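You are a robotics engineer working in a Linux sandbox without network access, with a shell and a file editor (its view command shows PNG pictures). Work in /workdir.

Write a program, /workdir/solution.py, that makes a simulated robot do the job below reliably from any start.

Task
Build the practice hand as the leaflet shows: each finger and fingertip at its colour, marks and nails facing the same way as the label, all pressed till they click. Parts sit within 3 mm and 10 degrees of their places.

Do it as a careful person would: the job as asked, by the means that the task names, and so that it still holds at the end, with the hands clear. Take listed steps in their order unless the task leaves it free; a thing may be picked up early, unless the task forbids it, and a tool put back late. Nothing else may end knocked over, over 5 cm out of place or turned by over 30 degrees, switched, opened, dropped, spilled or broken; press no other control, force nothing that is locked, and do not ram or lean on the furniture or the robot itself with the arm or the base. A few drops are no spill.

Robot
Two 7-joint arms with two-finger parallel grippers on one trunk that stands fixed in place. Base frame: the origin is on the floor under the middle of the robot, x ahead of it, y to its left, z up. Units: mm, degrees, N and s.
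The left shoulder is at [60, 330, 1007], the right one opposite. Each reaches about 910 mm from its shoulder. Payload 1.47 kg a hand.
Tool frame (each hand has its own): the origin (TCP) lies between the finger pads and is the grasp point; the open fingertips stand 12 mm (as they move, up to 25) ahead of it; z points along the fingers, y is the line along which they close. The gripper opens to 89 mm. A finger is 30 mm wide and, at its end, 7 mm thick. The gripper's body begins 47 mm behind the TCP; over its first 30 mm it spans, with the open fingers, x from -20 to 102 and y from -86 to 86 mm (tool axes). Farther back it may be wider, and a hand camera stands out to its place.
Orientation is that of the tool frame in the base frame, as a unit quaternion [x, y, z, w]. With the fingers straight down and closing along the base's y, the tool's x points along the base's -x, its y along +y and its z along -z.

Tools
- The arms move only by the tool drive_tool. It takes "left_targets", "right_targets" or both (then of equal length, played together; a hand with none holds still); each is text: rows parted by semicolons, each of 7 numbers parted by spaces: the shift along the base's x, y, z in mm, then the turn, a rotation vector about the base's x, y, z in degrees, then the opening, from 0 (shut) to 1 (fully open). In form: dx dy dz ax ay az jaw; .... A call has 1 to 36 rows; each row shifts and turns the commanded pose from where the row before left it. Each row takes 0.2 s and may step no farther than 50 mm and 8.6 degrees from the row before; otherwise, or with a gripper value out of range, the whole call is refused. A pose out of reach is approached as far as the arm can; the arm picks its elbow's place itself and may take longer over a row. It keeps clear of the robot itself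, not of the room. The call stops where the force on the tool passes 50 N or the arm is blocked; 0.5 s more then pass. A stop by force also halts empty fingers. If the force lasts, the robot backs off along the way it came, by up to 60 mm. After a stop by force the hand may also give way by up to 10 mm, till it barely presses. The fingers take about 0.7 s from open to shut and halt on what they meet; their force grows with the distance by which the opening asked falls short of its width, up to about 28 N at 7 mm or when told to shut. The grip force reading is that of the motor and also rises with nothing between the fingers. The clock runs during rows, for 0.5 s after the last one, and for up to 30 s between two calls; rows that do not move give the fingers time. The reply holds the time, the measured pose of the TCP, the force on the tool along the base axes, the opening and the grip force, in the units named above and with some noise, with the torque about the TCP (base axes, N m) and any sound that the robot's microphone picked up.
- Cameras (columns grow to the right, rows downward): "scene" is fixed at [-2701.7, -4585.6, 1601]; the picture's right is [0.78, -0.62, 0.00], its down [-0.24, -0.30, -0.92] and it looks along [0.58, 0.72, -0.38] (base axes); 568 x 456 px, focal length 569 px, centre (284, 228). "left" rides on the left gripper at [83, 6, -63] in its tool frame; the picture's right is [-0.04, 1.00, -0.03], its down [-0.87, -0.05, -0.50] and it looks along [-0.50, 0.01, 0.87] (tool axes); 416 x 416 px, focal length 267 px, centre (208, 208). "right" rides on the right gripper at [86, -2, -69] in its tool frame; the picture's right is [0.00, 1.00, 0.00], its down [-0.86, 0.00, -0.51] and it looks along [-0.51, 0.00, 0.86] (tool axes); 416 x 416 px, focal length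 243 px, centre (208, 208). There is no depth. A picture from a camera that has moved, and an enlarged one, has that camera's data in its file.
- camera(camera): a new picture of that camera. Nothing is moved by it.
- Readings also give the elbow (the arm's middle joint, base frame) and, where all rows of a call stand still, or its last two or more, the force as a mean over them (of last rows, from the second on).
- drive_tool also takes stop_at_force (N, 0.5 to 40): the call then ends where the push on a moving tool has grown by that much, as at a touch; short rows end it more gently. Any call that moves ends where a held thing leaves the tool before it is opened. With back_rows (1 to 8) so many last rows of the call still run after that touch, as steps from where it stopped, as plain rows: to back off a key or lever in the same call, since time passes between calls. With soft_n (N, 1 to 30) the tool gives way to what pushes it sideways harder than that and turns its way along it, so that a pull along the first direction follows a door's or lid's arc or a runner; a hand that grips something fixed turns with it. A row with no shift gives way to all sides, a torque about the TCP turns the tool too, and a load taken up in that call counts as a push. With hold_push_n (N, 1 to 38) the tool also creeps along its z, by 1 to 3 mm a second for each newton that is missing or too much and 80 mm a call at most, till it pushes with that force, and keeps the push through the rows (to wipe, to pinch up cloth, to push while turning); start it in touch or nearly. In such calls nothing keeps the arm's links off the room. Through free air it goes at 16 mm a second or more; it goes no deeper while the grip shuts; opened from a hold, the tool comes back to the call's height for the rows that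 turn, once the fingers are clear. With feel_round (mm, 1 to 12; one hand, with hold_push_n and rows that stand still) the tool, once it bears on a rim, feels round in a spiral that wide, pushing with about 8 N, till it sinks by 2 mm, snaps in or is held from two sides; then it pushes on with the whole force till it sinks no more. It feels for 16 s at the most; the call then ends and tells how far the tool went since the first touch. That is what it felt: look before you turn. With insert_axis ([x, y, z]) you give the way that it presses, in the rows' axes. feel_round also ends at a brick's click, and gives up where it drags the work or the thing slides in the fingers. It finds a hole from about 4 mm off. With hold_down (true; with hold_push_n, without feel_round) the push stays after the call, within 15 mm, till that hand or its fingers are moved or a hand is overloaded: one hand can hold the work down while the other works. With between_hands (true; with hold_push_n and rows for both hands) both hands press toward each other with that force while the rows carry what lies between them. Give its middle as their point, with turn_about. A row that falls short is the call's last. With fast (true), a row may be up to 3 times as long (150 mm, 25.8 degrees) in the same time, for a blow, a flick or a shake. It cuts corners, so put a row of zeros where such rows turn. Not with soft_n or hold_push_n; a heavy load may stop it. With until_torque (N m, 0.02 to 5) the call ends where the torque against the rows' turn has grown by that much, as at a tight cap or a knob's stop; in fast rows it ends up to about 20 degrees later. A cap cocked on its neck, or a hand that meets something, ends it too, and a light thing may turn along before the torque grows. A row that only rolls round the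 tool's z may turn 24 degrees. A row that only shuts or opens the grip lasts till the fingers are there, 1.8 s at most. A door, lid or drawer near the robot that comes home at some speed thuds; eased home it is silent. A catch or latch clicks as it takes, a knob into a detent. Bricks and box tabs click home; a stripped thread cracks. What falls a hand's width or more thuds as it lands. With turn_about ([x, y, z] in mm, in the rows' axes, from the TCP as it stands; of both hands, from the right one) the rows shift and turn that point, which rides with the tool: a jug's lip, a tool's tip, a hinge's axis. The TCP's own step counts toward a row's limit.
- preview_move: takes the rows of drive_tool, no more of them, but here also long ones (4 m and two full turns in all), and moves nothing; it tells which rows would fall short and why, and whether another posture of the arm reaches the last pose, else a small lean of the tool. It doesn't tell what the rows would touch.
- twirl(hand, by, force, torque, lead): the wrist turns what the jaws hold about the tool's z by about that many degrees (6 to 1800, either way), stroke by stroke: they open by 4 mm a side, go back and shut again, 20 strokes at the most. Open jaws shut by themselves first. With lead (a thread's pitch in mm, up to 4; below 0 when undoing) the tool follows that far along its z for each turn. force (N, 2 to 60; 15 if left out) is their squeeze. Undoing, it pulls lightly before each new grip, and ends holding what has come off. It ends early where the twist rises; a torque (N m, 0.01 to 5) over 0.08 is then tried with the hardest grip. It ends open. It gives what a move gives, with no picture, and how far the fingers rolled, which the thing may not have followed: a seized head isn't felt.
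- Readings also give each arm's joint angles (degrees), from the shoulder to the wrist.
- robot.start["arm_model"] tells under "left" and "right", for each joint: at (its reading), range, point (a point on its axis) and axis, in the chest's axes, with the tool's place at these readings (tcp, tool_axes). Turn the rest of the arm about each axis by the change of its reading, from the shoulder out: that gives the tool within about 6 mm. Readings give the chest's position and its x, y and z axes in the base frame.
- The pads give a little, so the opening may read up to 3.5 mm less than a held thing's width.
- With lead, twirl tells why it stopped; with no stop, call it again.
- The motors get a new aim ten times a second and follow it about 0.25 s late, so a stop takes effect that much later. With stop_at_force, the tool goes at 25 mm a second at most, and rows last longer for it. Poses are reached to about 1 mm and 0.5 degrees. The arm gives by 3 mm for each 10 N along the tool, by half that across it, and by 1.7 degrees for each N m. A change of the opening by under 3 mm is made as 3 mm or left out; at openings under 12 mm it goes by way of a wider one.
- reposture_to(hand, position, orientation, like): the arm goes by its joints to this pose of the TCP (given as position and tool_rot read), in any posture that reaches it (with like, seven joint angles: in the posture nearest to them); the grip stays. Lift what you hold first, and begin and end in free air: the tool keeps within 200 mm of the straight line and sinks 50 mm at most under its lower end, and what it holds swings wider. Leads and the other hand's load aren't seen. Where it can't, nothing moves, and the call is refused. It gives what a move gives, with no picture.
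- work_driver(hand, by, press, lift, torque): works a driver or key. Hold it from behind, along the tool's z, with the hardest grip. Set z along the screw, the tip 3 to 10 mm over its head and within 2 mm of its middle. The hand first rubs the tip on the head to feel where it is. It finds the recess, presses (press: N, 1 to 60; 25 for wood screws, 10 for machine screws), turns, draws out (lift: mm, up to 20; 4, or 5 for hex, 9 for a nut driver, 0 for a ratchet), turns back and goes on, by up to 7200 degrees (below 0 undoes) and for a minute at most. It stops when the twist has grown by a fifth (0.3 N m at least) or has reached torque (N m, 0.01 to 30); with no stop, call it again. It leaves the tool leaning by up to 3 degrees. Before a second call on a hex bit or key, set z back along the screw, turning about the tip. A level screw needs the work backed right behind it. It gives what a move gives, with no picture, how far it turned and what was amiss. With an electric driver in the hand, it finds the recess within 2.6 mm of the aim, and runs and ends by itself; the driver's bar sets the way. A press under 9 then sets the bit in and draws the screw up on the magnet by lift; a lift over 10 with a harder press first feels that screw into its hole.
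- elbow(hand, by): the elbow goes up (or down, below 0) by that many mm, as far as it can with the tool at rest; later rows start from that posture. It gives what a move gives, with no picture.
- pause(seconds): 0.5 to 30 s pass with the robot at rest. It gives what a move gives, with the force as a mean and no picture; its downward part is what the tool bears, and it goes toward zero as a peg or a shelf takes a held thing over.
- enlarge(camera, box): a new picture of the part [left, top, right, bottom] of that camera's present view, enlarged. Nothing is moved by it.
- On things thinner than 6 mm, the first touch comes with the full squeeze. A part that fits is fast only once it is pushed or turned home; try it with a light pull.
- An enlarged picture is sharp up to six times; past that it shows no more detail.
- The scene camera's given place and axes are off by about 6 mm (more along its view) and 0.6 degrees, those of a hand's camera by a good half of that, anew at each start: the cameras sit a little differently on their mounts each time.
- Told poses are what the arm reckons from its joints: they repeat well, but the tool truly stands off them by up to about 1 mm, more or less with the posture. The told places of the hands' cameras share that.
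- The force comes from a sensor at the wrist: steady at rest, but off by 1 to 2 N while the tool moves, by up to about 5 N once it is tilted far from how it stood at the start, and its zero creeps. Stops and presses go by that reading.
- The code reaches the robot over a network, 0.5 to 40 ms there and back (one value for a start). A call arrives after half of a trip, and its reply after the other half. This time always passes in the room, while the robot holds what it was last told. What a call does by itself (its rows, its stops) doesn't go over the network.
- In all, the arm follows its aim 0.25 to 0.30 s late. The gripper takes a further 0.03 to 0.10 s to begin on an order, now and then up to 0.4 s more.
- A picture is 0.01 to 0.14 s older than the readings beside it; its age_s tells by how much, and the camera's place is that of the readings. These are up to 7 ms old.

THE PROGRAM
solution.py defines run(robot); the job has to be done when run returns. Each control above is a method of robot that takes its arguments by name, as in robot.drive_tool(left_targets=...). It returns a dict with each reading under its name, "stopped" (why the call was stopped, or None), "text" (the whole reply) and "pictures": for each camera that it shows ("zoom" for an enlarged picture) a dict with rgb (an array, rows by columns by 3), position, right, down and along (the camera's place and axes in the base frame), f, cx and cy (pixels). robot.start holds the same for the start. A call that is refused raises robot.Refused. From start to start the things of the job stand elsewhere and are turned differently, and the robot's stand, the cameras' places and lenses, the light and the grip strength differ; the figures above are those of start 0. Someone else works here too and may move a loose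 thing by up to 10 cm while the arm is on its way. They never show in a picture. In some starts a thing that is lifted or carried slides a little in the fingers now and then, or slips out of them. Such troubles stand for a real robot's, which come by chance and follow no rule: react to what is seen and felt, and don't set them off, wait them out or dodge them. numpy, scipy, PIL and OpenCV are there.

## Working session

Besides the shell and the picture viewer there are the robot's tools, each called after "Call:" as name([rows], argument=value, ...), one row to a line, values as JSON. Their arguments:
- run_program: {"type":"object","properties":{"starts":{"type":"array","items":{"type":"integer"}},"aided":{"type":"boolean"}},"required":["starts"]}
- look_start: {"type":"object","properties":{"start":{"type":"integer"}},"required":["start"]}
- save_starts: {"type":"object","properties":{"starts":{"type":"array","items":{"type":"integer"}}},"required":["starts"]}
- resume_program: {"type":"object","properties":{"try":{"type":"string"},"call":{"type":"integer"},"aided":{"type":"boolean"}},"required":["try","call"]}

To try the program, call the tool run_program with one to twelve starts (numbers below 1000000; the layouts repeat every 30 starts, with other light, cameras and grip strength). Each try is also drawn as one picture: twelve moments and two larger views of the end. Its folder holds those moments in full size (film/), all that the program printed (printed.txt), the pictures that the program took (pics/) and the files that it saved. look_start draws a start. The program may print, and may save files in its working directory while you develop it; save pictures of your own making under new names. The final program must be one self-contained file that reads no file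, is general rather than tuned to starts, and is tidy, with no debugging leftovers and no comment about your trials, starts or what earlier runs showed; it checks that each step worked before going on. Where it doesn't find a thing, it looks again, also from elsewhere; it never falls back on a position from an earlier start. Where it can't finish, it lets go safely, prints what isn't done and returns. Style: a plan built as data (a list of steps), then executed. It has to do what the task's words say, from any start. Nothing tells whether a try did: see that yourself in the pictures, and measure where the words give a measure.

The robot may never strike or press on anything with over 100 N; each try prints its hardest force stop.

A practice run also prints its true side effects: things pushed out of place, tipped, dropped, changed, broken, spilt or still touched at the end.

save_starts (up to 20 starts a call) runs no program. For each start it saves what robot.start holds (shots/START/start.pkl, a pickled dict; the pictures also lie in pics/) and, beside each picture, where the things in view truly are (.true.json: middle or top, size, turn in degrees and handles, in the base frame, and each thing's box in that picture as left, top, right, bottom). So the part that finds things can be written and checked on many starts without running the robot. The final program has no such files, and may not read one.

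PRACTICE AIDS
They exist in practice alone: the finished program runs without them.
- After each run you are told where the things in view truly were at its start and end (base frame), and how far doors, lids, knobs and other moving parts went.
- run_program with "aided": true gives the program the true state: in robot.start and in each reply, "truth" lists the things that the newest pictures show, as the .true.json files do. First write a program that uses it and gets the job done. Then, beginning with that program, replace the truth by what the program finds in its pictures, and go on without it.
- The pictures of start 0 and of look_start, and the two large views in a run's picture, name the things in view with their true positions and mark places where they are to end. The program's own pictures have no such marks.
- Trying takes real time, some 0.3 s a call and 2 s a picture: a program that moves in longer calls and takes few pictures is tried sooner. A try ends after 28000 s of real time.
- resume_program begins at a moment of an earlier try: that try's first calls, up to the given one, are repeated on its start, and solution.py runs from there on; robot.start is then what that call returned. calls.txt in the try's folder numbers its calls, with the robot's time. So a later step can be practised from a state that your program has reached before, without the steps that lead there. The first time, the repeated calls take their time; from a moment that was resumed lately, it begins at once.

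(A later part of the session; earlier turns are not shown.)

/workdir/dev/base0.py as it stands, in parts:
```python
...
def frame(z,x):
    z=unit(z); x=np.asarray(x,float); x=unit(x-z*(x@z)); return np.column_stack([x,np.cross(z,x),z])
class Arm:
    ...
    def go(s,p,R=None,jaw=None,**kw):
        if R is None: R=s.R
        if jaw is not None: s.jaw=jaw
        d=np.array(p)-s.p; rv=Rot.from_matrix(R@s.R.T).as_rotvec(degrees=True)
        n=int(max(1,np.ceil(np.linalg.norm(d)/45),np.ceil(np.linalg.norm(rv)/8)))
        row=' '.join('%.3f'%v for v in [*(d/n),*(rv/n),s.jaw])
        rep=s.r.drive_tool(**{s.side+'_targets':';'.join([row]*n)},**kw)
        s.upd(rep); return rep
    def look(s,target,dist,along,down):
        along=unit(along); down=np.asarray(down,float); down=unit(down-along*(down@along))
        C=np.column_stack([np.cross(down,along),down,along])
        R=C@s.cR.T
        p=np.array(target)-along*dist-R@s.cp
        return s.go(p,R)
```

Call:
run_program(starts=[0], aided=true)

```text
start 0: the program ran to its end; ended at 8 s after 9 calls; force stops 0; side effects: none; picture: runs/003_start0/film.png
truly, at the start (base frame, mm): practice hand stand middle [629.0, 219.0, 780.0], turned 90.0 degrees; plastic palm middle [687.0, 431.0, 779.0], turned -30.0 degrees; plastic thumb middle [564.0, 17.0, 771.0], turned -12.0 degrees; plastic index finger middle [645.0, 23.0, 771.0], turned -11.0 degrees; plastic long finger middle [658.0, -174.0, 803.0], turned -78.0 degrees; plastic ring finger middle [673.0, -19.0, 801.0], turned -80.0 degrees; plastic little finger middle [636.0, -43.0, 771.0], turned 144.0 degrees; red fingertip middle [599.0, -85.0, 780.0], turned 99.0 degrees; yellow fingertip middle [607.0, 4.0, 771.0], turned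 18.0 degrees; teal fingertip middle [566.0, -137.0, 771.0], turned -15.0 degrees; purple fingertip middle [587.0, -102.0, 771.0], turned 153.0 degrees; pink fingertip middle [576.0, -47.0, 780.0], turned 83.0 degrees; pink parts board middle [636.0, -71.0, 766.0], turned -88.0 degrees; grey parts board middle [625.0, 433.0, 766.0], turned -65.0 degrees; gel brush middle [788.0, 132.0, 761.0], turned -89.0 degrees
truly, at the end (base frame, mm): practice hand stand middle [629.0, 219.0, 780.0], turned 90.0 degrees; plastic palm middle [687.0, 431.0, 779.0], turned -30.0 degrees; plastic thumb middle [564.0, 17.0, 771.0], turned -12.0 degrees; plastic index finger middle [645.0, 23.0, 771.0], turned -11.0 degrees; plastic long finger middle [658.0, -174.0, 803.0], turned -78.0 degrees; plastic ring finger middle [673.0, -19.0, 801.0], turned -80.0 degrees; plastic little finger middle [636.0, -43.0, 771.0], turned 144.0 degrees; red fingertip middle [599.0, -85.0, 780.0], turned 99.0 degrees; yellow fingertip middle [607.0, 4.0, 771.0], turned 18.0 degrees; teal fingertip middle [566.0, -137.0, 771.0], turned -15.0 degrees; purple fingertip middle [587.0, -102.0, 771.0], turned 153.0 degrees; pink fingertip middle [576.0, -47.0, 780.0], turned 83.0 degrees; pink parts board middle [636.0, -71.0, 766.0], turned -88.0 degrees; cotton pad middle [845.0, -78.0, 760.0], its own corners [[813.0, -52.0, 760.0], [817.0, -101.0, 760.0], [878.0, -104.0, 760.0], [873.0, -54.0, 760.0]], 100% lying open; practice hand leaflet middle [593.0, 775.0, 889.0], turned -87.0 degrees; cotton pad middle [850.0, -147.0, 760.0], its own corners [[813.0, -127.0, 760.0], [826.0, -175.0, 760.0], [887.0, -167.0, 760.0], [873.0, -119.0, 760.0]], 100% lying open
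7.0, 431.0, 779.0], 'size': [126.0, 38.0, 112.0], 'yaw': -30.0, 'tilt': 94, 'foot_top_z': [757.0, 802.0]}, {'name': 'plastic thumb', 'centre': [564.0, 17.0, 771.0], 'size': [18.0, 18.0, 55.0], 'yaw': -12.0, 'tilt': 91, 'foot_top_z': [760.0, 783.0]}, {'name': 'plastic index finger', 'centre': [645.0, 23.0, 771.0], 'size': [18.0, 18.0, 71.0], 'yaw': -11.0, 'tilt': 90, 'foot_top_z': [760.0, 783.0]}, {'name': 'plastic long finger', 'centre': [658.0, -174.0, 803.0], 'size': [18.0, 18.0, 80.0], 'yaw': -78.0, 'tilt': 0, 'foot_top_z': [763.0, 843.0]}, {'name': 'plastic ring finger', 'centre': [673.0, -19.0, 801.0], 'size': [18.0, 18.0, 75.0], 'yaw': -80.0, 'tilt': 0, 'foot_top_z': [764.0, 839.0]}, {'name': 'plastic little finger', 'centre': [636.0, -43.0, 771.0], 'size': [18.0, 18.0, 60.0], 'yaw': 144.0, 'tilt': 90, 'foot_top_z': [758.0, 784.0]}, {'name': 'red fingertip', 'centre': [599.0, -85.0, 780.0], 'size': [16.0, 17.0, 35.0], 'yaw': 99.0, 'tilt': 0, 'foot_top_z': [763.0, 798.0]}, {'name': 'yellow fingertip', 'centre': [607.0, 4.0, 771.0], 'size': [16.0, 17.0, 35.0], 'yaw': 18.0, 'tilt': 90, 'foot_top_z': [762.0, 779.0]}, {'name': 'teal fingertip', 'centre': [566.0, -137.0, 771.0], 'size': [16.0, 17.0, 35.0], 'yaw': -15.0, 'tilt': 90, 'foot_top_z': [762.0, 779.0]}, {'name': 'purple fingertip', 'centre': [587.0, -102.0, 771.0], 'size': [16.0, 17.0, 35.0], 'yaw': 153.0, 'tilt': 90, 'foot_top_z': [762.0, 779.0]}, {'name': 'pink fingertip', 'centre': [576.0, -47.0, 780.0], 'size': [16.0, 17.0, 35.0], 'yaw': 83.0, 'tilt': 0, 'foot_top_z': [763.0, 798.0]}, {'name': 'pink parts board', 'centre': [636.0, -71.0, 766.0], 'size': [270.0, 170.0, 19.0], 'yaw': -88.0, 'tilt': 0, 'foot_top_z': [757.0, 776.0]}, {'name': 'cotton pad', 'centre': [845.0, -78.0, 760.0], 'corners': [[873.0, -54.0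, 760.0], [813.0, -52.0, 760.0], [817.0, -101.0, 760.0], [878.0, -104.0, 760.0]], 'top_z': 763.0, 'own_corners': [[813.0, -52.0, 760.0], [817.0, -101.0, 760.0], [878.0, -104.0, 760.0], [873.0, -54.0, 760.0]], 'lies_open': 1.0}, {'name': 'practice hand leaflet', 'centre': [593.0, 775.0, 889.0], 'size': [420.0, 193.0, 265.0], 'yaw': -87.0, 'tilt': 0, 'foot_top_z': [757.0, 1022.0]}, {'name': 'cotton pad', 'centre': [850.0, -147.0, 760.0], 'corners': [[887.0, -167.0, 760.0], [873.0, -119.0, 760.0], [813.0, -127.0, 760.0], [826.0, -175.0, 760.0]], 'top_z': 761.0, 'own_corners': [[813.0, -127.0, 760.0], [826.0, -175.0, 760.0], [887.0, -167.0, 760.0], [873.0, -119.0, 760.0]], 'lies_open': 1.0}]
```

```bash
cd /workdir; ls -R runs/003_start0; cut -c1-900 runs/003_start0/printed.txt | head -70; cat runs/003_start0/calls.txt | cut -c1-200
```

```text
runs/003_start0:
calls.txt
film
film.png
pics
printed.txt
solution.py

runs/003_start0/film:
00_0s.png
01_0s.png
02_0s.png
03_6s.png
04_6s.png
05_6s.png
06_6s.png
07_6s.png
08_6s.png
09_8s.png
10_8s.png
11_8s.png

runs/003_start0/pics:
000_left.json
000_left.png
000_right.json
000_right.png
000_scene.json
000_scene.png
002_zoom.json
002_zoom.png
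003_right.json
003_right.png
005_zoom.json
005_zoom.png
008_zoom.json
008_zoom.png
010_zoom.json
010_zoom.png
/workdir/runs/003_start0 ['.link', 'solution.py', 'printed.txt', 'pics'] True
['Refused', 'start']
dict_keys(['practice hand stand', 'plastic palm', 'plastic thumb', 'plastic index finger', 'plastic long finger', 'plastic ring finger', 'plastic little finger', 'red fingertip', 'yellow fingertip', 'teal fingertip', 'purple fingertip', 'pink fingertip', 'pink parts board', 'grey parts board', 'gel brush'])
t: 2.7
left_position: [420.0, 194.1, 1015.3]
left_tool_rot: [-0.001, 1.0, 0.0, 0.0]
left_wrist_force: [0.1, 0.0, 0.0]
left_torque: [0.01, 0.0, 0.0]
left_opening: 88.9
left_grasp_force: 0.0
left_joint angles: [72.2, -26.0, -43.5, 126.5, -18.3, 73.8, -143.0]
left_elbow: [66.1, 431.2, 1287.0]
right_position: [629.6, -74.8, 939.2]
right_tool_rot: [-0.003, 0.988, 0.0, -0.154]
right_wrist_force: [0.2, 0.4, -0.7]
right_torque: [-0.06, 0.05, 0.02]
right_opening: 88.9
right_grasp_force: 0.0
right_joint angles: [26.4, 64.0, -25.8, 22.6, 28.6, 112.3, -162.3]
right_elbow: [324.9, -223.9, 1092.9]
right hand out of reach, approached as far as the arm can: row 6 (row 6: the arm is stretched; short by 19.0 mm and 1.0 degrees)
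right joints allow a turn about the tool's z of: [340.0, -10.0]
chest position: [0.2, -0.1, 1007.1]
chest axes: [[1.0, 0.0, 0.0], [0.0, 1.0, 0.0], [0.0, 0.0, 1.0]]
dict_keys([])
2.00 times; it has an f, cx and cy of its own
{'zoom': {'position': array([ 567.3,  -76.2, 1029.8]), 'right': array([-0.0036,  1.    , -0.001 ]), 'down': array([0.9751, 0.0038, 0.2219]), 'along': array([ 2.219e-01, -2.000e-04, -9.751e-01]), 'f': 486.2, 'cx': 208.0, 'cy': 208.0, 'age_s': 0.116, 'rgb': (416, 416, 3)}}
taken
t: 8.0
left_position: [586.7, 577.7, 1048.1]
left_tool_rot: [-0.024, 0.99, 0.132, -0.034]
left_wrist_force: [0.1, -0.7, -0.4]
left_torque: [0.11, 0.03, 0.0]
left_opening: 88.9
left_grasp_force: 0.2
left_joint angles: [-65.6, 37.7, 72.2, 76.7, -50.6, 94.8, -175.5]
left_elbow: [185.1, 484.0, 1228.9]
right_position: [629.3, -74.3, 939.1]
right_tool_rot: [-0.003, 0.988, 0.0, -0.154]
right_wrist_force: [0.2, 0.4, -1.0]
right_torque: [-0.06, 0.08, 0.03]
right_opening: 88.9
right_grasp_force: 0.0
right_joint angles: [25.9, 63.9, -23.0, 22.5, 26.2, 112.1, -161.7]
right_elbow: [324.9, -223.9, 1092.9]
left joints allow a turn about the tool's z of: [0.0, -360.0]
chest position: [0.2, -0.2, 1007.1]
chest axes: [[1.0, 0.0001, -0.0001], [-0.0001, 1.0, 0.0001], [0.0001, -0.0001, 1.0]]
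[{'name': 'practice hand stand', 'centre': [629.0, 219.0, 780.0], 'size': [124.0, 124.0, 46.0], 'yaw': 90.0, 'tilt': 0, 'foot_top_z': [757.0, 803.0]}, {'name': 'plastic palm', 'centre': [687.0, 431.0, 779.0], 'size': [126.0, 38.0, 112.0], 'yaw': -30.0, 'tilt': 94, 'foot_top_z': [757.0, 802.0]}, {'name': 'plastic thumb', 'centre': [564.0, 17.0, 771.0], 'size': [18.0, 18.0, 55.0], 'yaw': -12.0, 'tilt': 91, 'foot_top_z': [760.0, 783.0]}, {'name': 'plastic index finger', 'centre': [645.0, 23.0, 771.0], 'size': [18.0, 18.0, 71.0], 'yaw': -11.0, 'tilt': 90, 'foot_top_z': [760.0, 783.0]}, {'name': 'plastic long finger', 'centre': [658.0, -174.0, 803.0], 'size': [18.0, 18.0, 80.0], 'yaw': -78.0, 'tilt': 0, 'foot_top_z': [763.0, 843.0]}, {'name': 'plastic ring finger', 'centre': [673.0, -19.0, 801.0], 'size': [18.0, 18.0, 75.0], 'yaw': -80.0, 'tilt': 0, 'foot_top_z': [764.0, 839.0]}, {'name': 'pl
1 2.7 s drive_tool
2 2.7 s enlarge
3 2.7 s camera
4 4.5 s drive_tool
5 4.5 s enlarge
6 5.9 s drive_tool
7 5.9 s enlarge
8 8.0 s drive_tool
9 8.0 s enlarge
```

View /workdir/runs/003_start0/film.png

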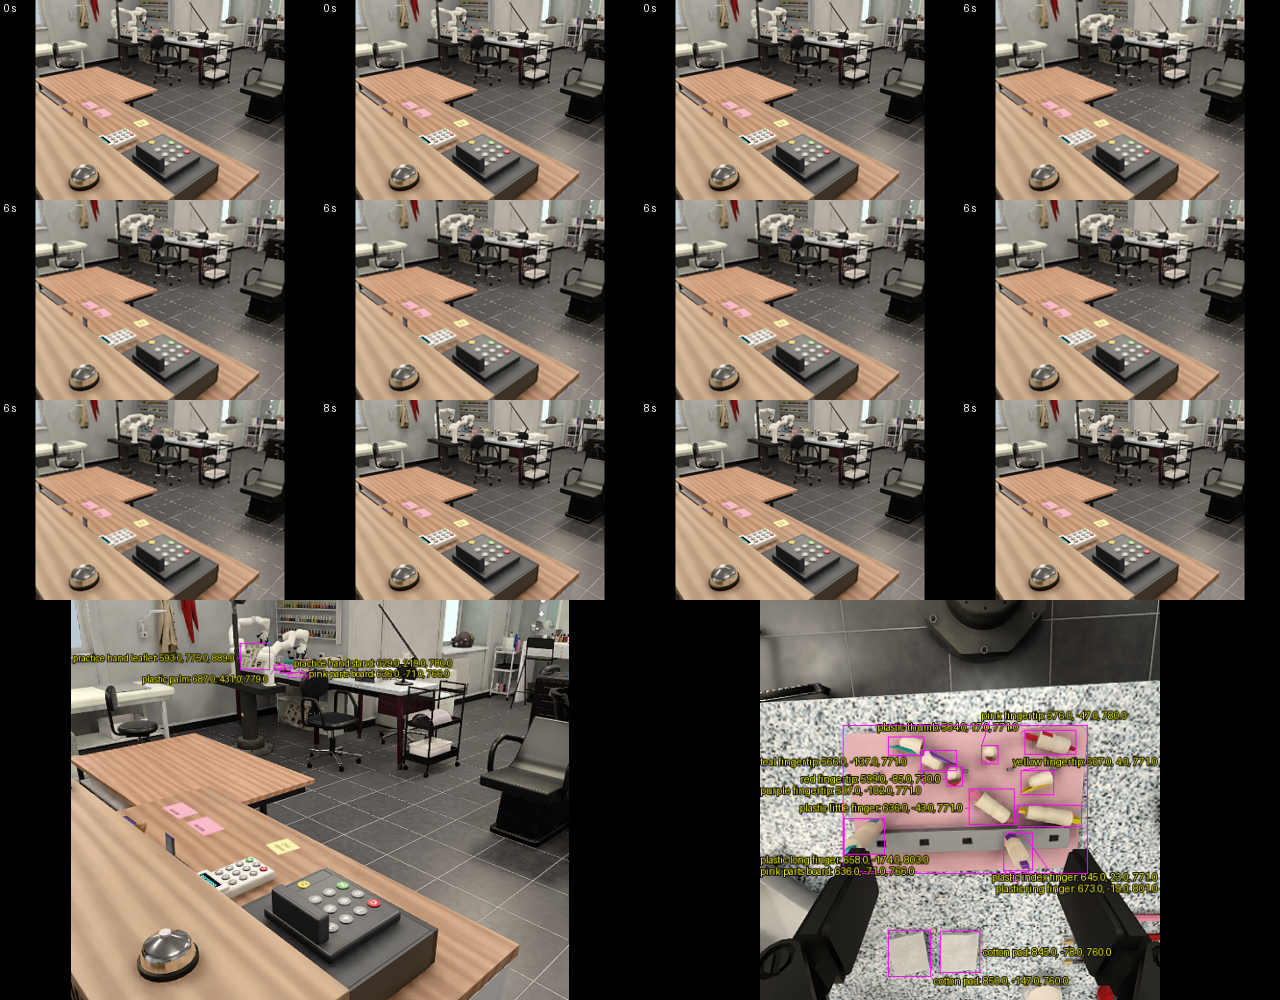

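```bash
cd /workdir; cat > dev/mont.py <<'EOF'
import sys
from PIL import Image, ImageDraw
import os
def mont(files,out,cols=2,scale=1.0,label=True):
    ims=[Image.open(f).convert('RGB') for f in files]
    w=int(max(i.width for i in ims)*scale); h=int(max(i.height for i in ims)*scale)
    rows=(len(ims)+cols-1)//cols
    W=Image.new('RGB',(w*cols,h*rows))
    for k,i in enumerate(ims):
        i=i.resize((int(i.width*scale),int(i.height*scale)),Image.LANCZOS)
        if label: ImageDraw.Draw(i).text((3,3),os.path.basename(files[k]),fill=(255,255,0))
        W.paste(i,((k%cols)*w,(k//cols)*h))
    W.save(out)
if __name__=='__main__':
    mont(sys.argv[3:],'/workdir/pics/m.png',int(sys.argv[1]),float(sys.argv[2]))
EOF
python3 dev/mont.py 2 1.5 runs/003_start0/pics/*zoom.png
```

```text
(no output)
```

View /workdir/pics/m.png

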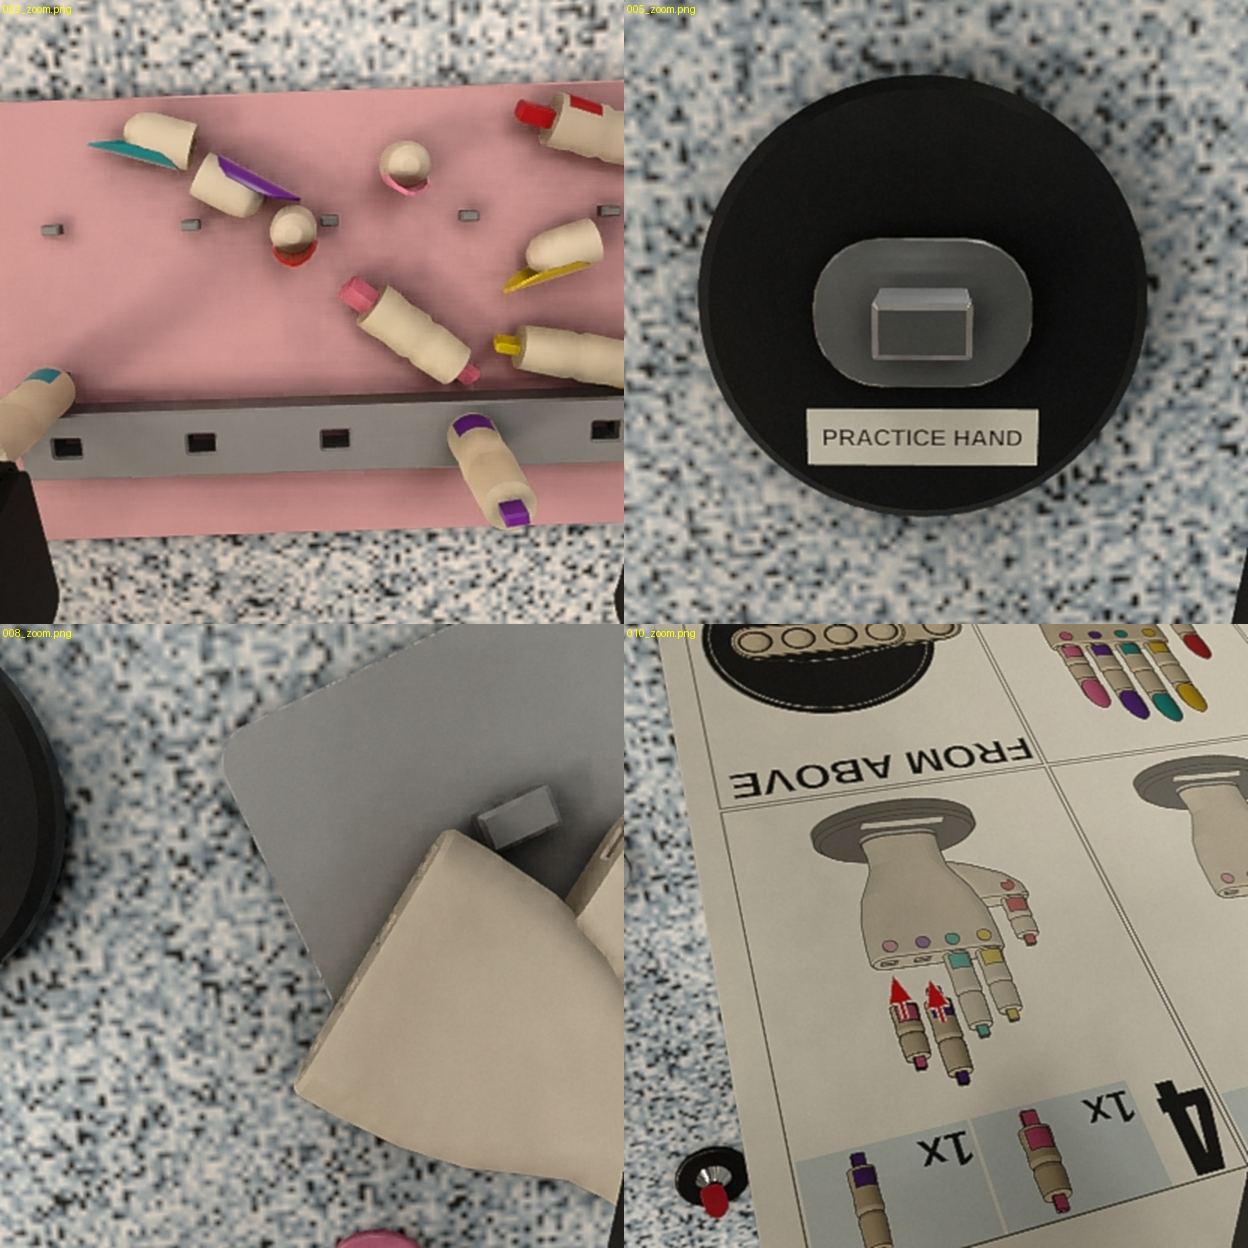

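```bash
cd /workdir; cat dev/base0.py > solution.py; cat >> solution.py <<'EOF'
def run(robot):
    T={t['name']:t for t in robot.start['truth']}
    L=Arm(robot,'left'); R=Arm(robot,'right')
    rep=L.look([593,730,889],340,[0.0,0.85,-0.5],[0,0,1]); print(rep['text'])
    robot.camera(camera='left')
    for b in ([40,60,208,228],[208,60,376,228],[40,188,208,356],[208,188,376,356]):
        robot.enlarge(camera='left',box=b)
EOF
```

```text
(no output)
```

Call:
run_program(starts=[0], aided=true)

```text
start 0: the program ran to its end; ended at 3 s after 6 calls; force stops 0; side effects: none; picture: runs/004_start0/film.png
truly, at the start (base frame, mm): practice hand stand middle [629.0, 219.0, 780.0], turned 90.0 degrees; plastic palm middle [687.0, 431.0, 779.0], turned -30.0 degrees; plastic thumb middle [564.0, 17.0, 771.0], turned -12.0 degrees; plastic index finger middle [645.0, 23.0, 771.0], turned -11.0 degrees; plastic long finger middle [658.0, -174.0, 803.0], turned -78.0 degrees; plastic ring finger middle [673.0, -19.0, 801.0], turned -80.0 degrees; plastic little finger middle [636.0, -43.0, 771.0], turned 144.0 degrees; red fingertip middle [599.0, -85.0, 780.0], turned 99.0 degrees; yellow fingertip middle [607.0, 4.0, 771.0], turned 18.0 degrees; teal fingertip middle [566.0, -137.0, 771.0], turned -15.0 degrees; purple fingertip middle [587.0, -102.0, 771.0], turned 153.0 degrees; pink fingertip middle [576.0, -47.0, 780.0], turned 83.0 degrees; pink parts board middle [636.0, -71.0, 766.0], turned -88.0 degrees; grey parts board middle [625.0, 433.0, 766.0], turned -65.0 degrees; gel brush middle [788.0, 132.0, 761.0], turned -89.0 degrees
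truly, at the end (base frame, mm): practice hand stand middle [629.0, 219.0, 780.0], turned 90.0 degrees; plastic palm middle [687.0, 431.0, 779.0], turned -30.0 degrees; plastic thumb middle [564.0, 17.0, 771.0], turned -12.0 degrees; plastic index finger middle [645.0, 23.0, 771.0], turned -11.0 degrees; plastic long finger middle [658.0, -174.0, 803.0], turned -78.0 degrees; plastic ring finger middle [673.0, -19.0, 801.0], turned -80.0 degrees; plastic little finger middle [636.0, -43.0, 771.0], turned 144.0 degrees; red fingertip middle [599.0, -85.0, 780.0], turned 99.0 degrees; yellow fingertip middle [607.0, 4.0, 771.0], turned 18.0 degrees; teal fingertip middle [566.0, -137.0, 771.0], turned -15.0 degrees; purple fingertip middle [587.0, -102.0, 771.0], turned 153.0 degrees; pink fingertip middle [576.0, -47.0, 780.0], turned 83.0 degrees; practice hand leaflet middle [593.0, 775.0, 889.0], turned -87.0 degrees; pink parts board middle [636.0, -71.0, 766.0], turned -88.0 degrees; practice nail middle [808.0, 634.0, 768.0], turned -83.0 degrees; nail file middle [754.0, 781.0, 759.0], turned -84.0 degrees
t: 3.0
left_position: [597.9, 540.9, 1048.0]
left_tool_rot: [0.693, -0.674, -0.164, -0.194]
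left_wrist_force: [0.2, 0.3, -0.2]
left_torque: [0.01, 0.05, -0.01]
left_opening: 88.9
left_grasp_force: 0.0
left_joint angles: [38.7, 20.0, -59.1, 95.7, -11.6, 63.1, -101.2]
left_elbow: [186.0, 287.0, 1273.1]
right_position: [441.3, -136.3, 1061.3]
right_tool_rot: [0.0, 1.0, -0.001, 0.0]
right_wrist_force: [0.0, 0.0, -0.1]
right_torque: [0.0, 0.0, 0.0]
right_opening: 88.9
right_grasp_force: 0.1
right_joint angles: [64.7, -12.2, -33.8, 112.1, -7.0, 78.3, -147.1]
right_elbow: [78.1, -360.0, 1303.0]
left joints allow a turn about the tool's z of: [80.0, -320.0]
chest position: [0.2, -0.1, 1007.1]
chest axes: [[1.0, -0.0001, 0.0], [0.0001, 1.0, 0.0], [0.0, 0.0, 1.0]]
```

```bash
cd /workdir; python3 -c "
from PIL import Image
import glob
f=sorted(glob.glob('runs/004_start0/pics/*zoom.png'))
W=Image.new('RGB',(832,832))
for k,p in enumerate(f): W.paste(Image.open(p),((k%2)*416,(k//2)*416))
W.rotate(180).resize((1248,1248),Image.LANCZOS).save('pics/m.png')"
```

```text
(no output)
```

View /workdir/pics/m.png

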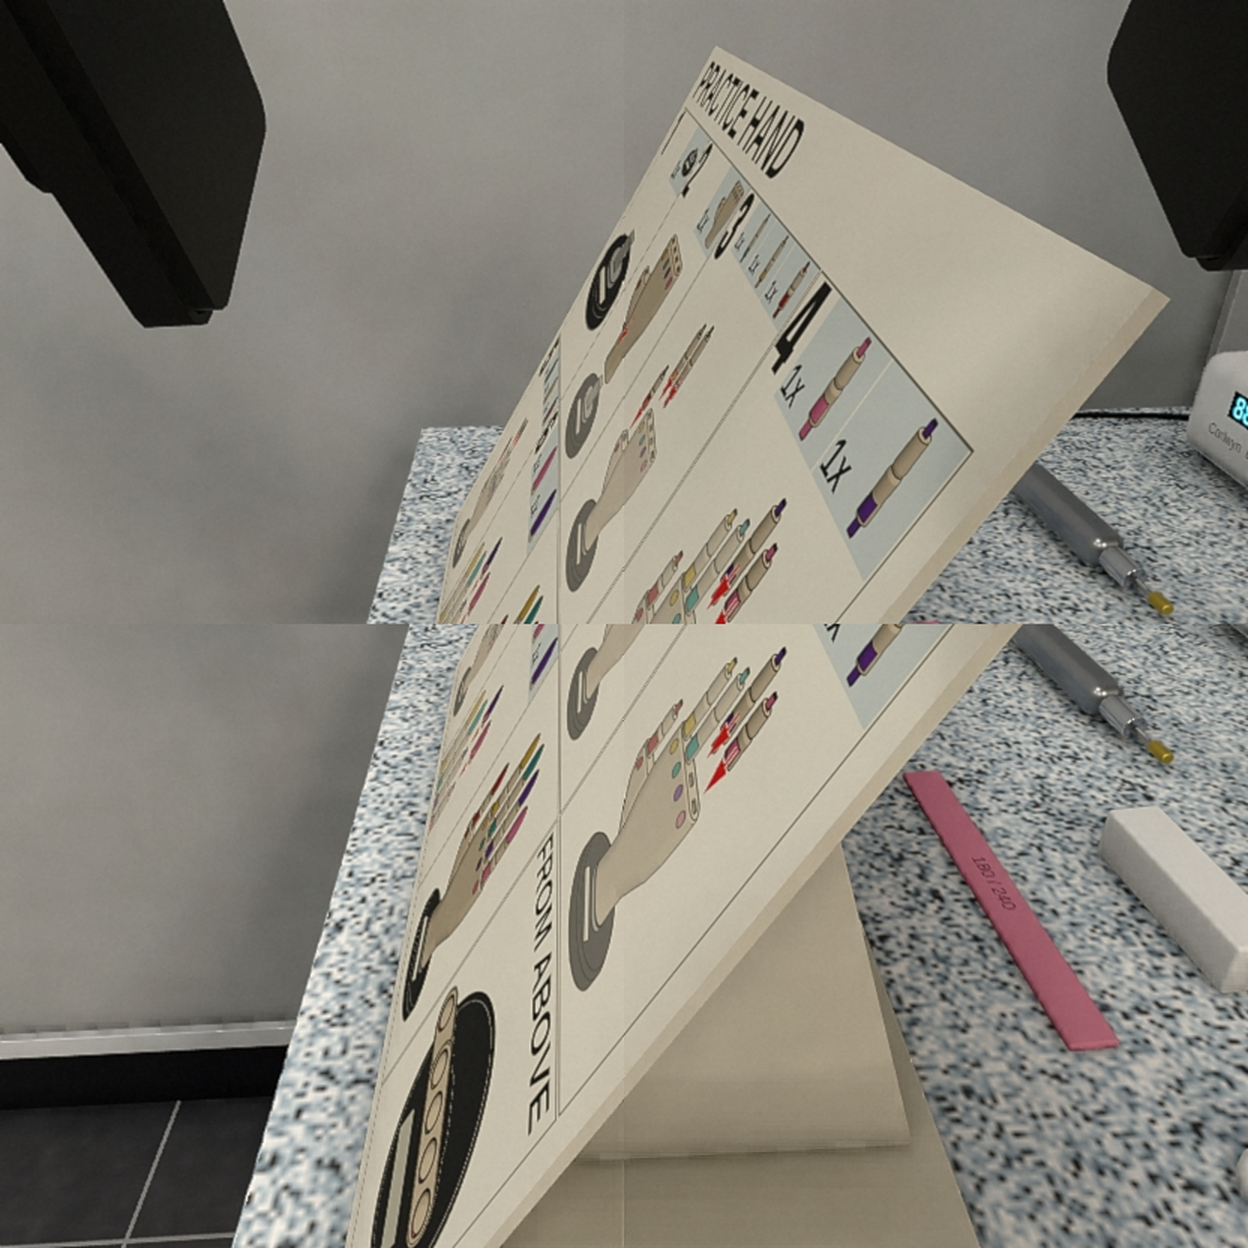

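```bash
cd /workdir; cat dev/base0.py > solution.py; cat >> solution.py <<'EOF'
def run(robot):
    T={t['name']:t for t in robot.start['truth']}
    L=Arm(robot,'left'); R=Arm(robot,'right')
    rep=L.look([593,775,889],380,[0.8,0.05,-0.58],[0,0,1]); print(rep['text'][-400:])
    robot.camera(camera='left')
    for b in ([58,88,208,238],[208,88,358,238],[58,188,208,338],[208,188,358,338]):
        robot.enlarge(camera='left',box=b)
EOF
```

```text
(no output)
```

Call:
run_program(starts=[0])

```text
start 0: the program crashed; ended at 0 s after 0 calls; force stops 0; side effects: none; picture: runs/005_start0/film.png
truly, at the start (base frame, mm): practice hand stand middle [629.0, 219.0, 780.0], turned 90.0 degrees; plastic palm middle [687.0, 431.0, 779.0], turned -30.0 degrees; plastic thumb middle [564.0, 17.0, 771.0], turned -12.0 degrees; plastic index finger middle [645.0, 23.0, 771.0], turned -11.0 degrees; plastic long finger middle [658.0, -174.0, 803.0], turned -78.0 degrees; plastic ring finger middle [673.0, -19.0, 801.0], turned -80.0 degrees; plastic little finger middle [636.0, -43.0, 771.0], turned 144.0 degrees; red fingertip middle [599.0, -85.0, 780.0], turned 99.0 degrees; yellow fingertip middle [607.0, 4.0, 771.0], turned 18.0 degrees; teal fingertip middle [566.0, -137.0, 771.0], turned -15.0 degrees; purple fingertip middle [587.0, -102.0, 771.0], turned 153.0 degrees; pink fingertip middle [576.0, -47.0, 780.0], turned 83.0 degrees; pink parts board middle [636.0, -71.0, 766.0], turned -88.0 degrees; grey parts board middle [625.0, 433.0, 766.0], turned -65.0 degrees; gel brush middle [788.0, 132.0, 761.0], turned -89.0 degrees
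truly, at the end (base frame, mm): practice hand stand middle [629.0, 219.0, 780.0], turned 90.0 degrees; plastic palm middle [687.0, 431.0, 779.0], turned -30.0 degrees; plastic thumb middle [564.0, 17.0, 771.0], turned -12.0 degrees; plastic index finger middle [645.0, 23.0, 771.0], turned -11.0 degrees; plastic long finger middle [658.0, -174.0, 803.0], turned -78.0 degrees; plastic ring finger middle [673.0, -19.0, 801.0], turned -80.0 degrees; plastic little finger middle [636.0, -43.0, 771.0], turned 144.0 degrees; red fingertip middle [599.0, -85.0, 780.0], turned 99.0 degrees; yellow fingertip middle [607.0, 4.0, 771.0], turned 18.0 degrees; teal fingertip middle [566.0, -137.0, 771.0], turned -15.0 degrees; purple fingertip middle [587.0, -102.0, 771.0], turned 153.0 degrees; pink fingertip middle [576.0, -47.0, 780.0], turned 83.0 degrees; pink parts board middle [636.0, -71.0, 766.0], turned -88.0 degrees; grey parts board middle [625.0, 433.0, 766.0], turned -65.0 degrees; gel brush middle [788.0, 132.0, 761.0], turned -89.0 degrees
Traceback (most recent call last):
  File "solution.py", line 31, in run
    T={t['name']:t for t in robot.start['truth']}
                            ~~~~~~~~~~~^^^^^^^^^
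KeyError: 'truth'
```

```bash
cd /workdir; ls runs; 
```

```text
002_start1
003_start0
004_start0
005_start0
```

Call:
run_program(starts=[0], aided=true)

```text
start 0: the program ran to its end; ended at 3 s after 6 calls; force stops 0; side effects: none; picture: runs/006_start0/film.png
truly, at the start (base frame, mm): practice hand stand middle [629.0, 219.0, 780.0], turned 90.0 degrees; plastic palm middle [687.0, 431.0, 779.0], turned -30.0 degrees; plastic thumb middle [564.0, 17.0, 771.0], turned -12.0 degrees; plastic index finger middle [645.0, 23.0, 771.0], turned -11.0 degrees; plastic long finger middle [658.0, -174.0, 803.0], turned -78.0 degrees; plastic ring finger middle [673.0, -19.0, 801.0], turned -80.0 degrees; plastic little finger middle [636.0, -43.0, 771.0], turned 144.0 degrees; red fingertip middle [599.0, -85.0, 780.0], turned 99.0 degrees; yellow fingertip middle [607.0, 4.0, 771.0], turned 18.0 degrees; teal fingertip middle [566.0, -137.0, 771.0], turned -15.0 degrees; purple fingertip middle [587.0, -102.0, 771.0], turned 153.0 degrees; pink fingertip middle [576.0, -47.0, 780.0], turned 83.0 degrees; pink parts board middle [636.0, -71.0, 766.0], turned -88.0 degrees; grey parts board middle [625.0, 433.0, 766.0], turned -65.0 degrees; gel brush middle [788.0, 132.0, 761.0], turned -89.0 degrees
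truly, at the end (base frame, mm): practice hand stand middle [629.0, 219.0, 780.0], turned 90.0 degrees; plastic palm middle [687.0, 431.0, 779.0], turned -30.0 degrees; plastic thumb middle [564.0, 17.0, 771.0], turned -12.0 degrees; plastic index finger middle [645.0, 23.0, 771.0], turned -11.0 degrees; plastic long finger middle [658.0, -174.0, 803.0], turned -78.0 degrees; plastic ring finger middle [673.0, -19.0, 801.0], turned -80.0 degrees; plastic little finger middle [636.0, -43.0, 771.0], turned 144.0 degrees; red fingertip middle [599.0, -85.0, 780.0], turned 99.0 degrees; yellow fingertip middle [607.0, 4.0, 771.0], turned 18.0 degrees; teal fingertip middle [566.0, -137.0, 771.0], turned -15.0 degrees; purple fingertip middle [587.0, -102.0, 771.0], turned 153.0 degrees; pink fingertip middle [576.0, -47.0, 780.0], turned 83.0 degrees; practice hand leaflet middle [593.0, 775.0, 889.0], turned -87.0 degrees; pink parts board middle [636.0, -71.0, 766.0], turned -88.0 degrees

right_wrist_force: [0.2, 0.1, -0.1]
right_torque: [-0.03, 0.03, 0.0]
right_opening: 88.9
right_grasp_force: 0.1
right_joint angles: [64.7, -12.2, -33.8, 112.0, -7.0, 78.3, -147.1]
right_elbow: [78.1, -360.0, 1303.0]
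left joints allow a turn about the tool's z of: [0.0, -350.0]
chest position: [-0.0, -0.2, 1007.1]
chest axes: [[1.0, 0.0002, 0.0001], [-0.0002, 1.0, 0.0001], [-0.0001, -0.0001, 1.0]]
```

```bash
cd /workdir; python3 -c "
from PIL import Image
import glob
f=sorted(glob.glob('runs/006_start0/pics/*zoom.png'))
W=Image.new('RGB',(832,832))
for k,p in enumerate(f): W.paste(Image.open(p),((k%2)*416,(k//2)*416))
W.rotate(180).resize((1248,1248),Image.LANCZOS).save('pics/m.png')"
```

```text
(no output)
```

View /workdir/pics/m.png

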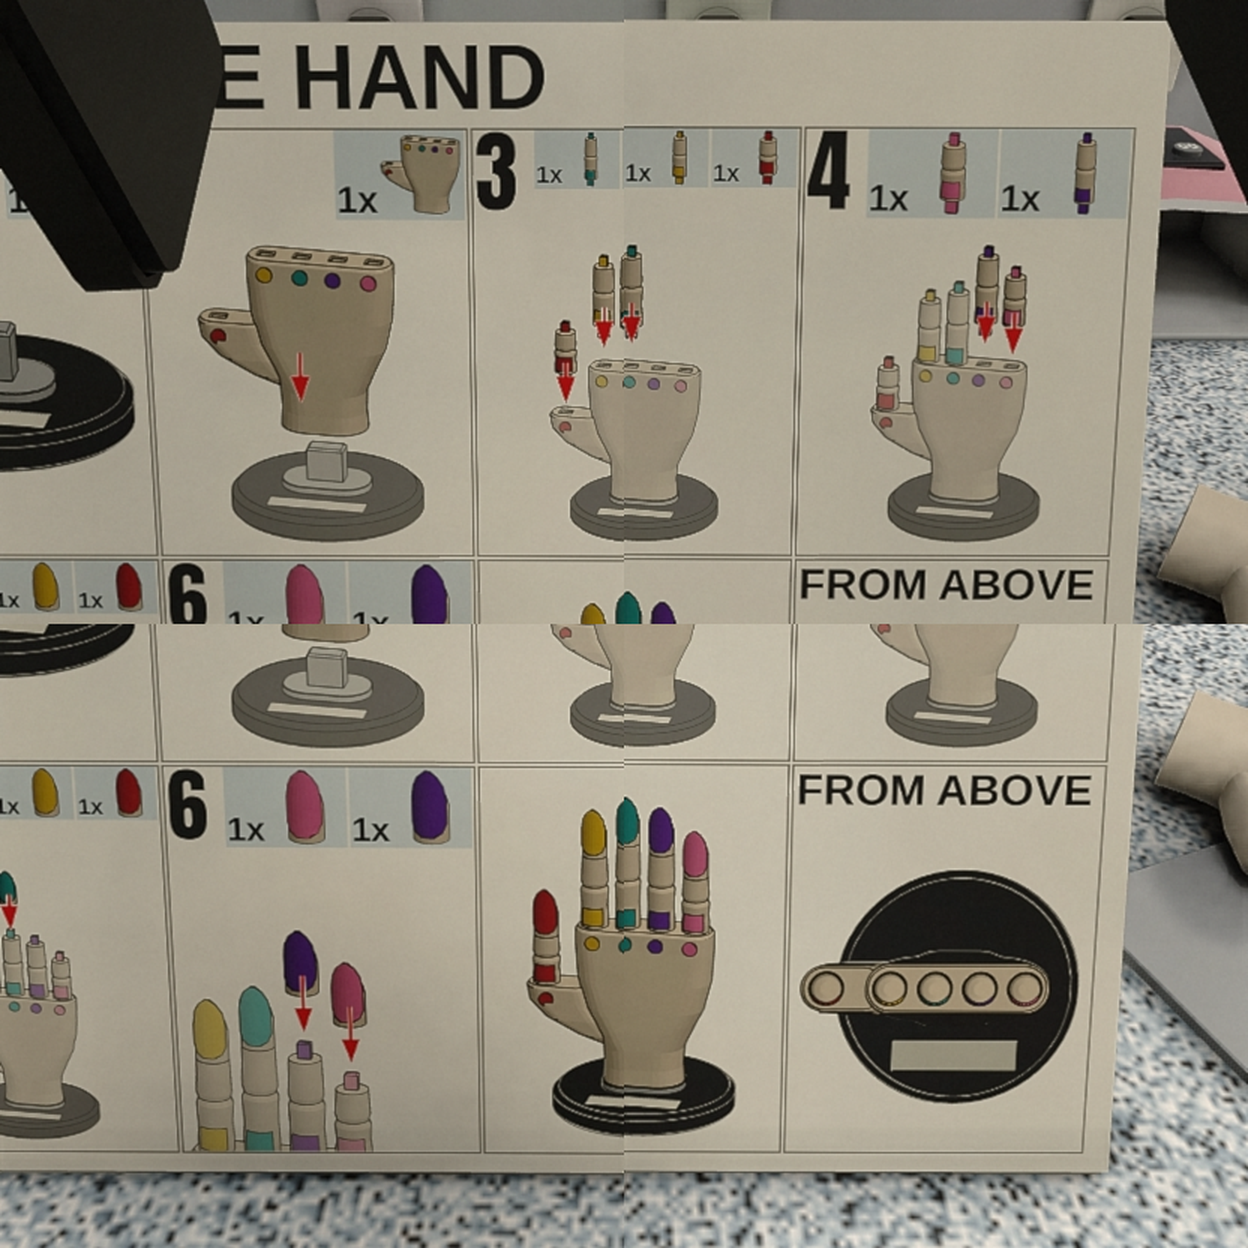

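Call:
save_starts(starts=[8,9,10,11,12,13,14,15,16,17,18,19,30,31,32,33,60,61,62,63])

```text
shots/8: start.pkl, pics/000_scene.true.json, pics/000_right.true.json, pics/000_left.true.json
shots/9: start.pkl, pics/000_scene.true.json, pics/000_right.true.json, pics/000_left.true.json
shots/10: start.pkl, pics/000_scene.true.json, pics/000_right.true.json, pics/000_left.true.json
shots/11: start.pkl, pics/000_scene.true.json, pics/000_right.true.json, pics/000_left.true.json
shots/12: start.pkl, pics/000_scene.true.json, pics/000_right.true.json, pics/000_left.true.json
shots/13: start.pkl, pics/000_scene.true.json, pics/000_right.true.json, pics/000_left.true.json
shots/14: start.pkl, pics/000_scene.true.json, pics/000_right.true.json, pics/000_left.true.json
shots/15: start.pkl, pics/000_scene.true.json, pics/000_right.true.json, pics/000_left.true.json
shots/16: start.pkl, pics/000_scene.true.json, pics/000_right.true.json, pics/000_left.true.json
shots/17: start.pkl, pics/000_scene.true.json, pics/000_right.true.json, pics/000_left.true.json
shots/18: start.pkl, pics/000_scene.true.json, pics/000_right.true.json, pics/000_left.true.json
shots/19: start.pkl, pics/000_scene.true.json, pics/000_right.true.json, pics/000_left.true.json
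shots/30: start.pkl, pics/000_scene.true.json, pics/000_right.true.json, pics/000_left.true.json
shots/31: start.pkl, pics/000_scene.true.json, pics/000_right.true.json, pics/000_left.true.json
shots/32: start.pkl, pics/000_scene.true.json, pics/000_right.true.json, pics/000_left.true.json
shots/33: start.pkl, pics/000_scene.true.json, pics/000_right.true.json, pics/000_left.true.json
shots/60: start.pkl, pics/000_scene.true.json, pics/000_right.true.json, pics/000_left.true.json
shots/61: start.pkl, pics/000_scene.true.json, pics/000_right.true.json, pics/000_left.true.json
shots/62: start.pkl, pics/000_scene.true.json, pics/000_right.true.json, pics/000_left.true.json
shots/63: start.pkl, pics/000_scene.true.json, pics/000_right.true.json, pics/000_left.true.json
```

```bash
cd /workdir; cat > dev/truthtab.py <<'EOF'
import json,sys
names=['practice hand stand','plastic palm','pink parts board','plastic thumb','plastic index finger','plastic long finger','plastic ring finger','plastic little finger','red fingertip','yellow fingertip','teal fingertip','purple fingertip','pink fingertip']
def load(s):
    T={}
    for c in ('right','left','scene'):
        for t in json.load(open(f'/workdir/shots/{s}/pics/000_{c}.true.json'))['things']: T[t['name']]=t
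    return T
if __name__=='__main__':
  for s in map(int,sys.argv[1:]):
    T=load(s); out=[]
    for n in names:
        t=T.get(n)
        if t is None: out.append('?'); continue
        c=t['centre']; 
        if n in names[:3]: out.append('%d,%d,%d y%d t%d|'%(c[0],c[1],t['foot_top_z'][0],t['yaw'],t['tilt']))
        else: out.append('%d,%d%s'%(c[0],c[1],'S' if t['tilt']<5 else 'L' if abs(t['tilt']-90)<3 else 't%d'%t['tilt']))
    print(s,' '.join(out))
EOF
python3 dev/truthtab.py 0 30 60 1 31 61 2 32 62 3 33 63 8 9 10 11 12 13 14 15 16 17 18 19
```

```text
0 629,219,757 y90 t0| 687,431,757 y-30 t94| 636,-71,757 y-88 t0| 564,17L 645,23L 658,-174S 673,-19S 636,-43L 599,-85S 607,4L 566,-137L 587,-102L 576,-47S
30 629,219,757 y90 t0| 687,431,757 y-30 t94| 636,-71,757 y-88 t0| 564,17L 645,23L 658,-174S 673,-19S 636,-43L 599,-85S 607,4L 566,-137L 587,-102L 576,-47S
60 629,219,757 y90 t0| 688,431,757 y-30 t94| 636,-71,757 y-88 t0| 564,17L 645,23L 658,-174S 673,-19S 636,-43L 599,-85S 607,4L 566,-137L 587,-102L 576,-47S
1 607,75,762 y-157 t0| 572,364,761 y-26 t94| 594,-172,762 y-85 t0| 515,-56L 657,-77L 643,-268S 630,-119S 664,-154L 583,-125L 577,-291L 608,-264L 594,-85L 475,-227L
31 607,75,762 y-157 t0| 572,364,761 y-26 t94| 594,-172,762 y-85 t0| 515,-56L 657,-77L 643,-268S 630,-119S 664,-154L 583,-125L 577,-291L 608,-264L 594,-85L 475,-227L
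61 607,75,762 y-157 t0| 572,364,761 y-26 t94| 594,-172,762 y-85 t0| 515,-56L 657,-77L 643,-268S 630,-119S 664,-154L 583,-125L 577,-291L 608,-264L 594,-85L 475,-227L
2 635,9,769 y-111 t0| 665,180,775 y109 t0| 644,-205,769 y-93 t0| ? 687,-157S 690,-107S 678,-307S 684,-207S 609,-170S 662,-383L 566,-182L 573,-256L 575,-126L
32 635,9,769 y-111 t0| 665,180,775 y109 t0| 644,-205,769 y-93 t0| 729,-315t108 687,-157S 690,-107S 678,-307S 684,-207S 609,-170S 662,-383L 566,-182L 573,-256L 575,-126L
62 635,9,769 y-111 t0| 665,180,775 y109 t0| 644,-205,769 y-93 t0| 729,-315t108 687,-157S 690,-107S 678,-307S 684,-207S 609,-170S 662,-383L 566,-182L 573,-256L 575,-126L
3 614,-6,763 y80 t0| 656,244,762 y-128 t94| 593,-249,763 y-108 t0| 596,-294L 713,-154t76 600,-356S 647,-214S 708,-271L 562,-207S 484,-369L 565,-145L 518,-200L 544,-253L
33 614,-6,763 y80 t0| 656,244,762 y-128 t94| 593,-249,763 y-108 t0| 596,-294L 713,-154t76 600,-356S 647,-214S 708,-271L 562,-207S 484,-369L 565,-145L 518,-200L 544,-253L
63 614,-6,763 y80 t0| 656,244,762 y-128 t94| 593,-249,763 y-108 t0| 596,-294L 713,-154t76 600,-356S 647,-214S 708,-271L 562,-207S 484,-369L 565,-145L 518,-200L 544,-253L
8 682,114,753 y84 t0| 650,353,753 y-20 t94| 653,-154,753 y-75 t0| 740,-50L 748,-5L 717,-240S 679,-95S 663,-167L 581,-101L 546,-251L 571,-75L 584,-191L 609,-179S
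9 529,186,761 y-31 t0| 488,408,753 y-41 t97| 605,-33,761 y-97 t0| 551,-21L 657,62S 632,-137S 651,12S 672,-64L 531,-103L 559,82L 620,28L 535,-69S 507,-52L
10 711,71,769 y-80 t0| 736,368,769 y15 t94| ? 635,-181L 691,-72S 695,-272S 692,-122S 787,-111L 596,-91L 600,-305L 648,-91L 539,-248L 565,-179L
11 514,237,750 y-88 t0| 527,455,756 y87 t0| 583,-4,750 y-70 t0| 663,-15L 541,108L 654,-85S 603,57S 585,-30L 502,35S 527,-135t106 496,101L 538,-72L 557,5S
12 640,282,754 y-67 t0| 544,430,753 y-91 t94| 654,35,754 y-84 t0| 664,-82L 648,138L 689,89S 704,-60S 658,31L 590,92L 555,-89L 552,157L 586,-38L 571,34L
13 652,-29,755 y-71 t0| 722,100,761 y165 t0| 592,-262,755 y-101 t0| 738,-189L 618,-220S 612,-367S 651,-171S 700,-317L 573,-209S 561,-361L 580,-294L 582,-170L 534,-233L
14 698,1,767 y-69 t0| 749,256,767 y-111 t94| 612,-223,767 y-101 t0| 533,-321L 627,-120L 632,-329S 661,-181S 687,-226L 547,-191L 561,-130L 605,-207L 537,-238L 587,-261L
15 695,114,766 y165 t0| 644,419,765 y-53 t94| 658,-131,766 y-87 t0| 779,-83L 720,-14L 703,-229S 696,-79S 734,-159L 617,-22L 654,-204L 585,-130L 607,-201S 631,-58L
16 681,228,769 y-27 t0| 635,453,768 y50 t94| 660,2,769 y-77 t0| 600,-169L 631,112L 687,60S 722,-86S 699,12S 607,30S 603,-46L 584,97L 613,-89L 598,-17S
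17 592,92,751 y76 t0| 697,332,751 y-154 t94| 662,-144,751 y-82 t0| 564,-255L 622,-33L 716,-237S 694,-88S 732,-154L 606,-111L 574,-66L 624,-182L 562,-173L 615,-229L
18 647,114,769 y-105 t0| 632,344,769 y101 t94| 590,-118,769 y-101 t0| 551,-205L 729,-47L 611,-224S 639,-76S 657,-174L 580,-66L 578,-200L 507,-185L 544,-5L 529,-73L
19 720,101,754 y-83 t0| 748,227,760 y167 t0| 669,-116,754 y-89 t0| 633,-317L 764,-17t101 710,-215S 708,-65S 680,-169L 635,-177L 681,-84L 595,-77L 597,-208L 669,-31L
```

```bash
cd /workdir; cat dev/base0.py > solution.py; cat >> solution.py <<'EOF'
def run(robot):
    L=Arm(robot,'left'); R=Arm(robot,'right')
    log=[]
    def shot(name,box=None):
        rep=robot.enlarge(camera='right',box=box) if box else robot.camera(camera='right')
        pic=rep['pictures']['zoom' if box else 'right']
        log.append(dict(name=name,pic=pic,Lp=L.p.copy(),LR=L.R.copy(),open=L.last['left_opening']))
    # left tool points along +x (horizontal), camera up
    P=np.array([430,130,1050.])
    L.go(P,frame([0,0,-1],[1,0,0]) @ Rot.from_euler('z',100,degrees=True).as_matrix())
    print(L.last['text'][:330])
    L.go(P,frame([0,0,-1],[1,0,0]))
    print(L.last['text'][:330])
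    rep=R.look(P+[0,0,60],380,[0,1,-0.0],[0,0,1]); print(rep['text'][330:])
    shot('side',None); shot('side',[108,108,308,308])
    L.go(P,None,0.2); shot('side20',[108,108,308,308]); shot('side20z',[168,130,248,210])
    L.go(P,frame([0,0,-1],[0,1,0])); print(L.last['text'][:330])
    shot('front20',None);shot('front20',[108,108,308,308]); shot('front20z',[168,130,248,210])
    L.go(P,None,0.4); shot('front40',[108,108,308,308])
    L.go(P,None,1.0); L.go(P,None,1.0); shot('front89',[108,108,308,308])
    L.go(P,None,0.0); shot('front0',[108,108,308,308])
    pickle.dump(log,open('log.pkl','wb'))
EOF
```

```text
(no output)
```

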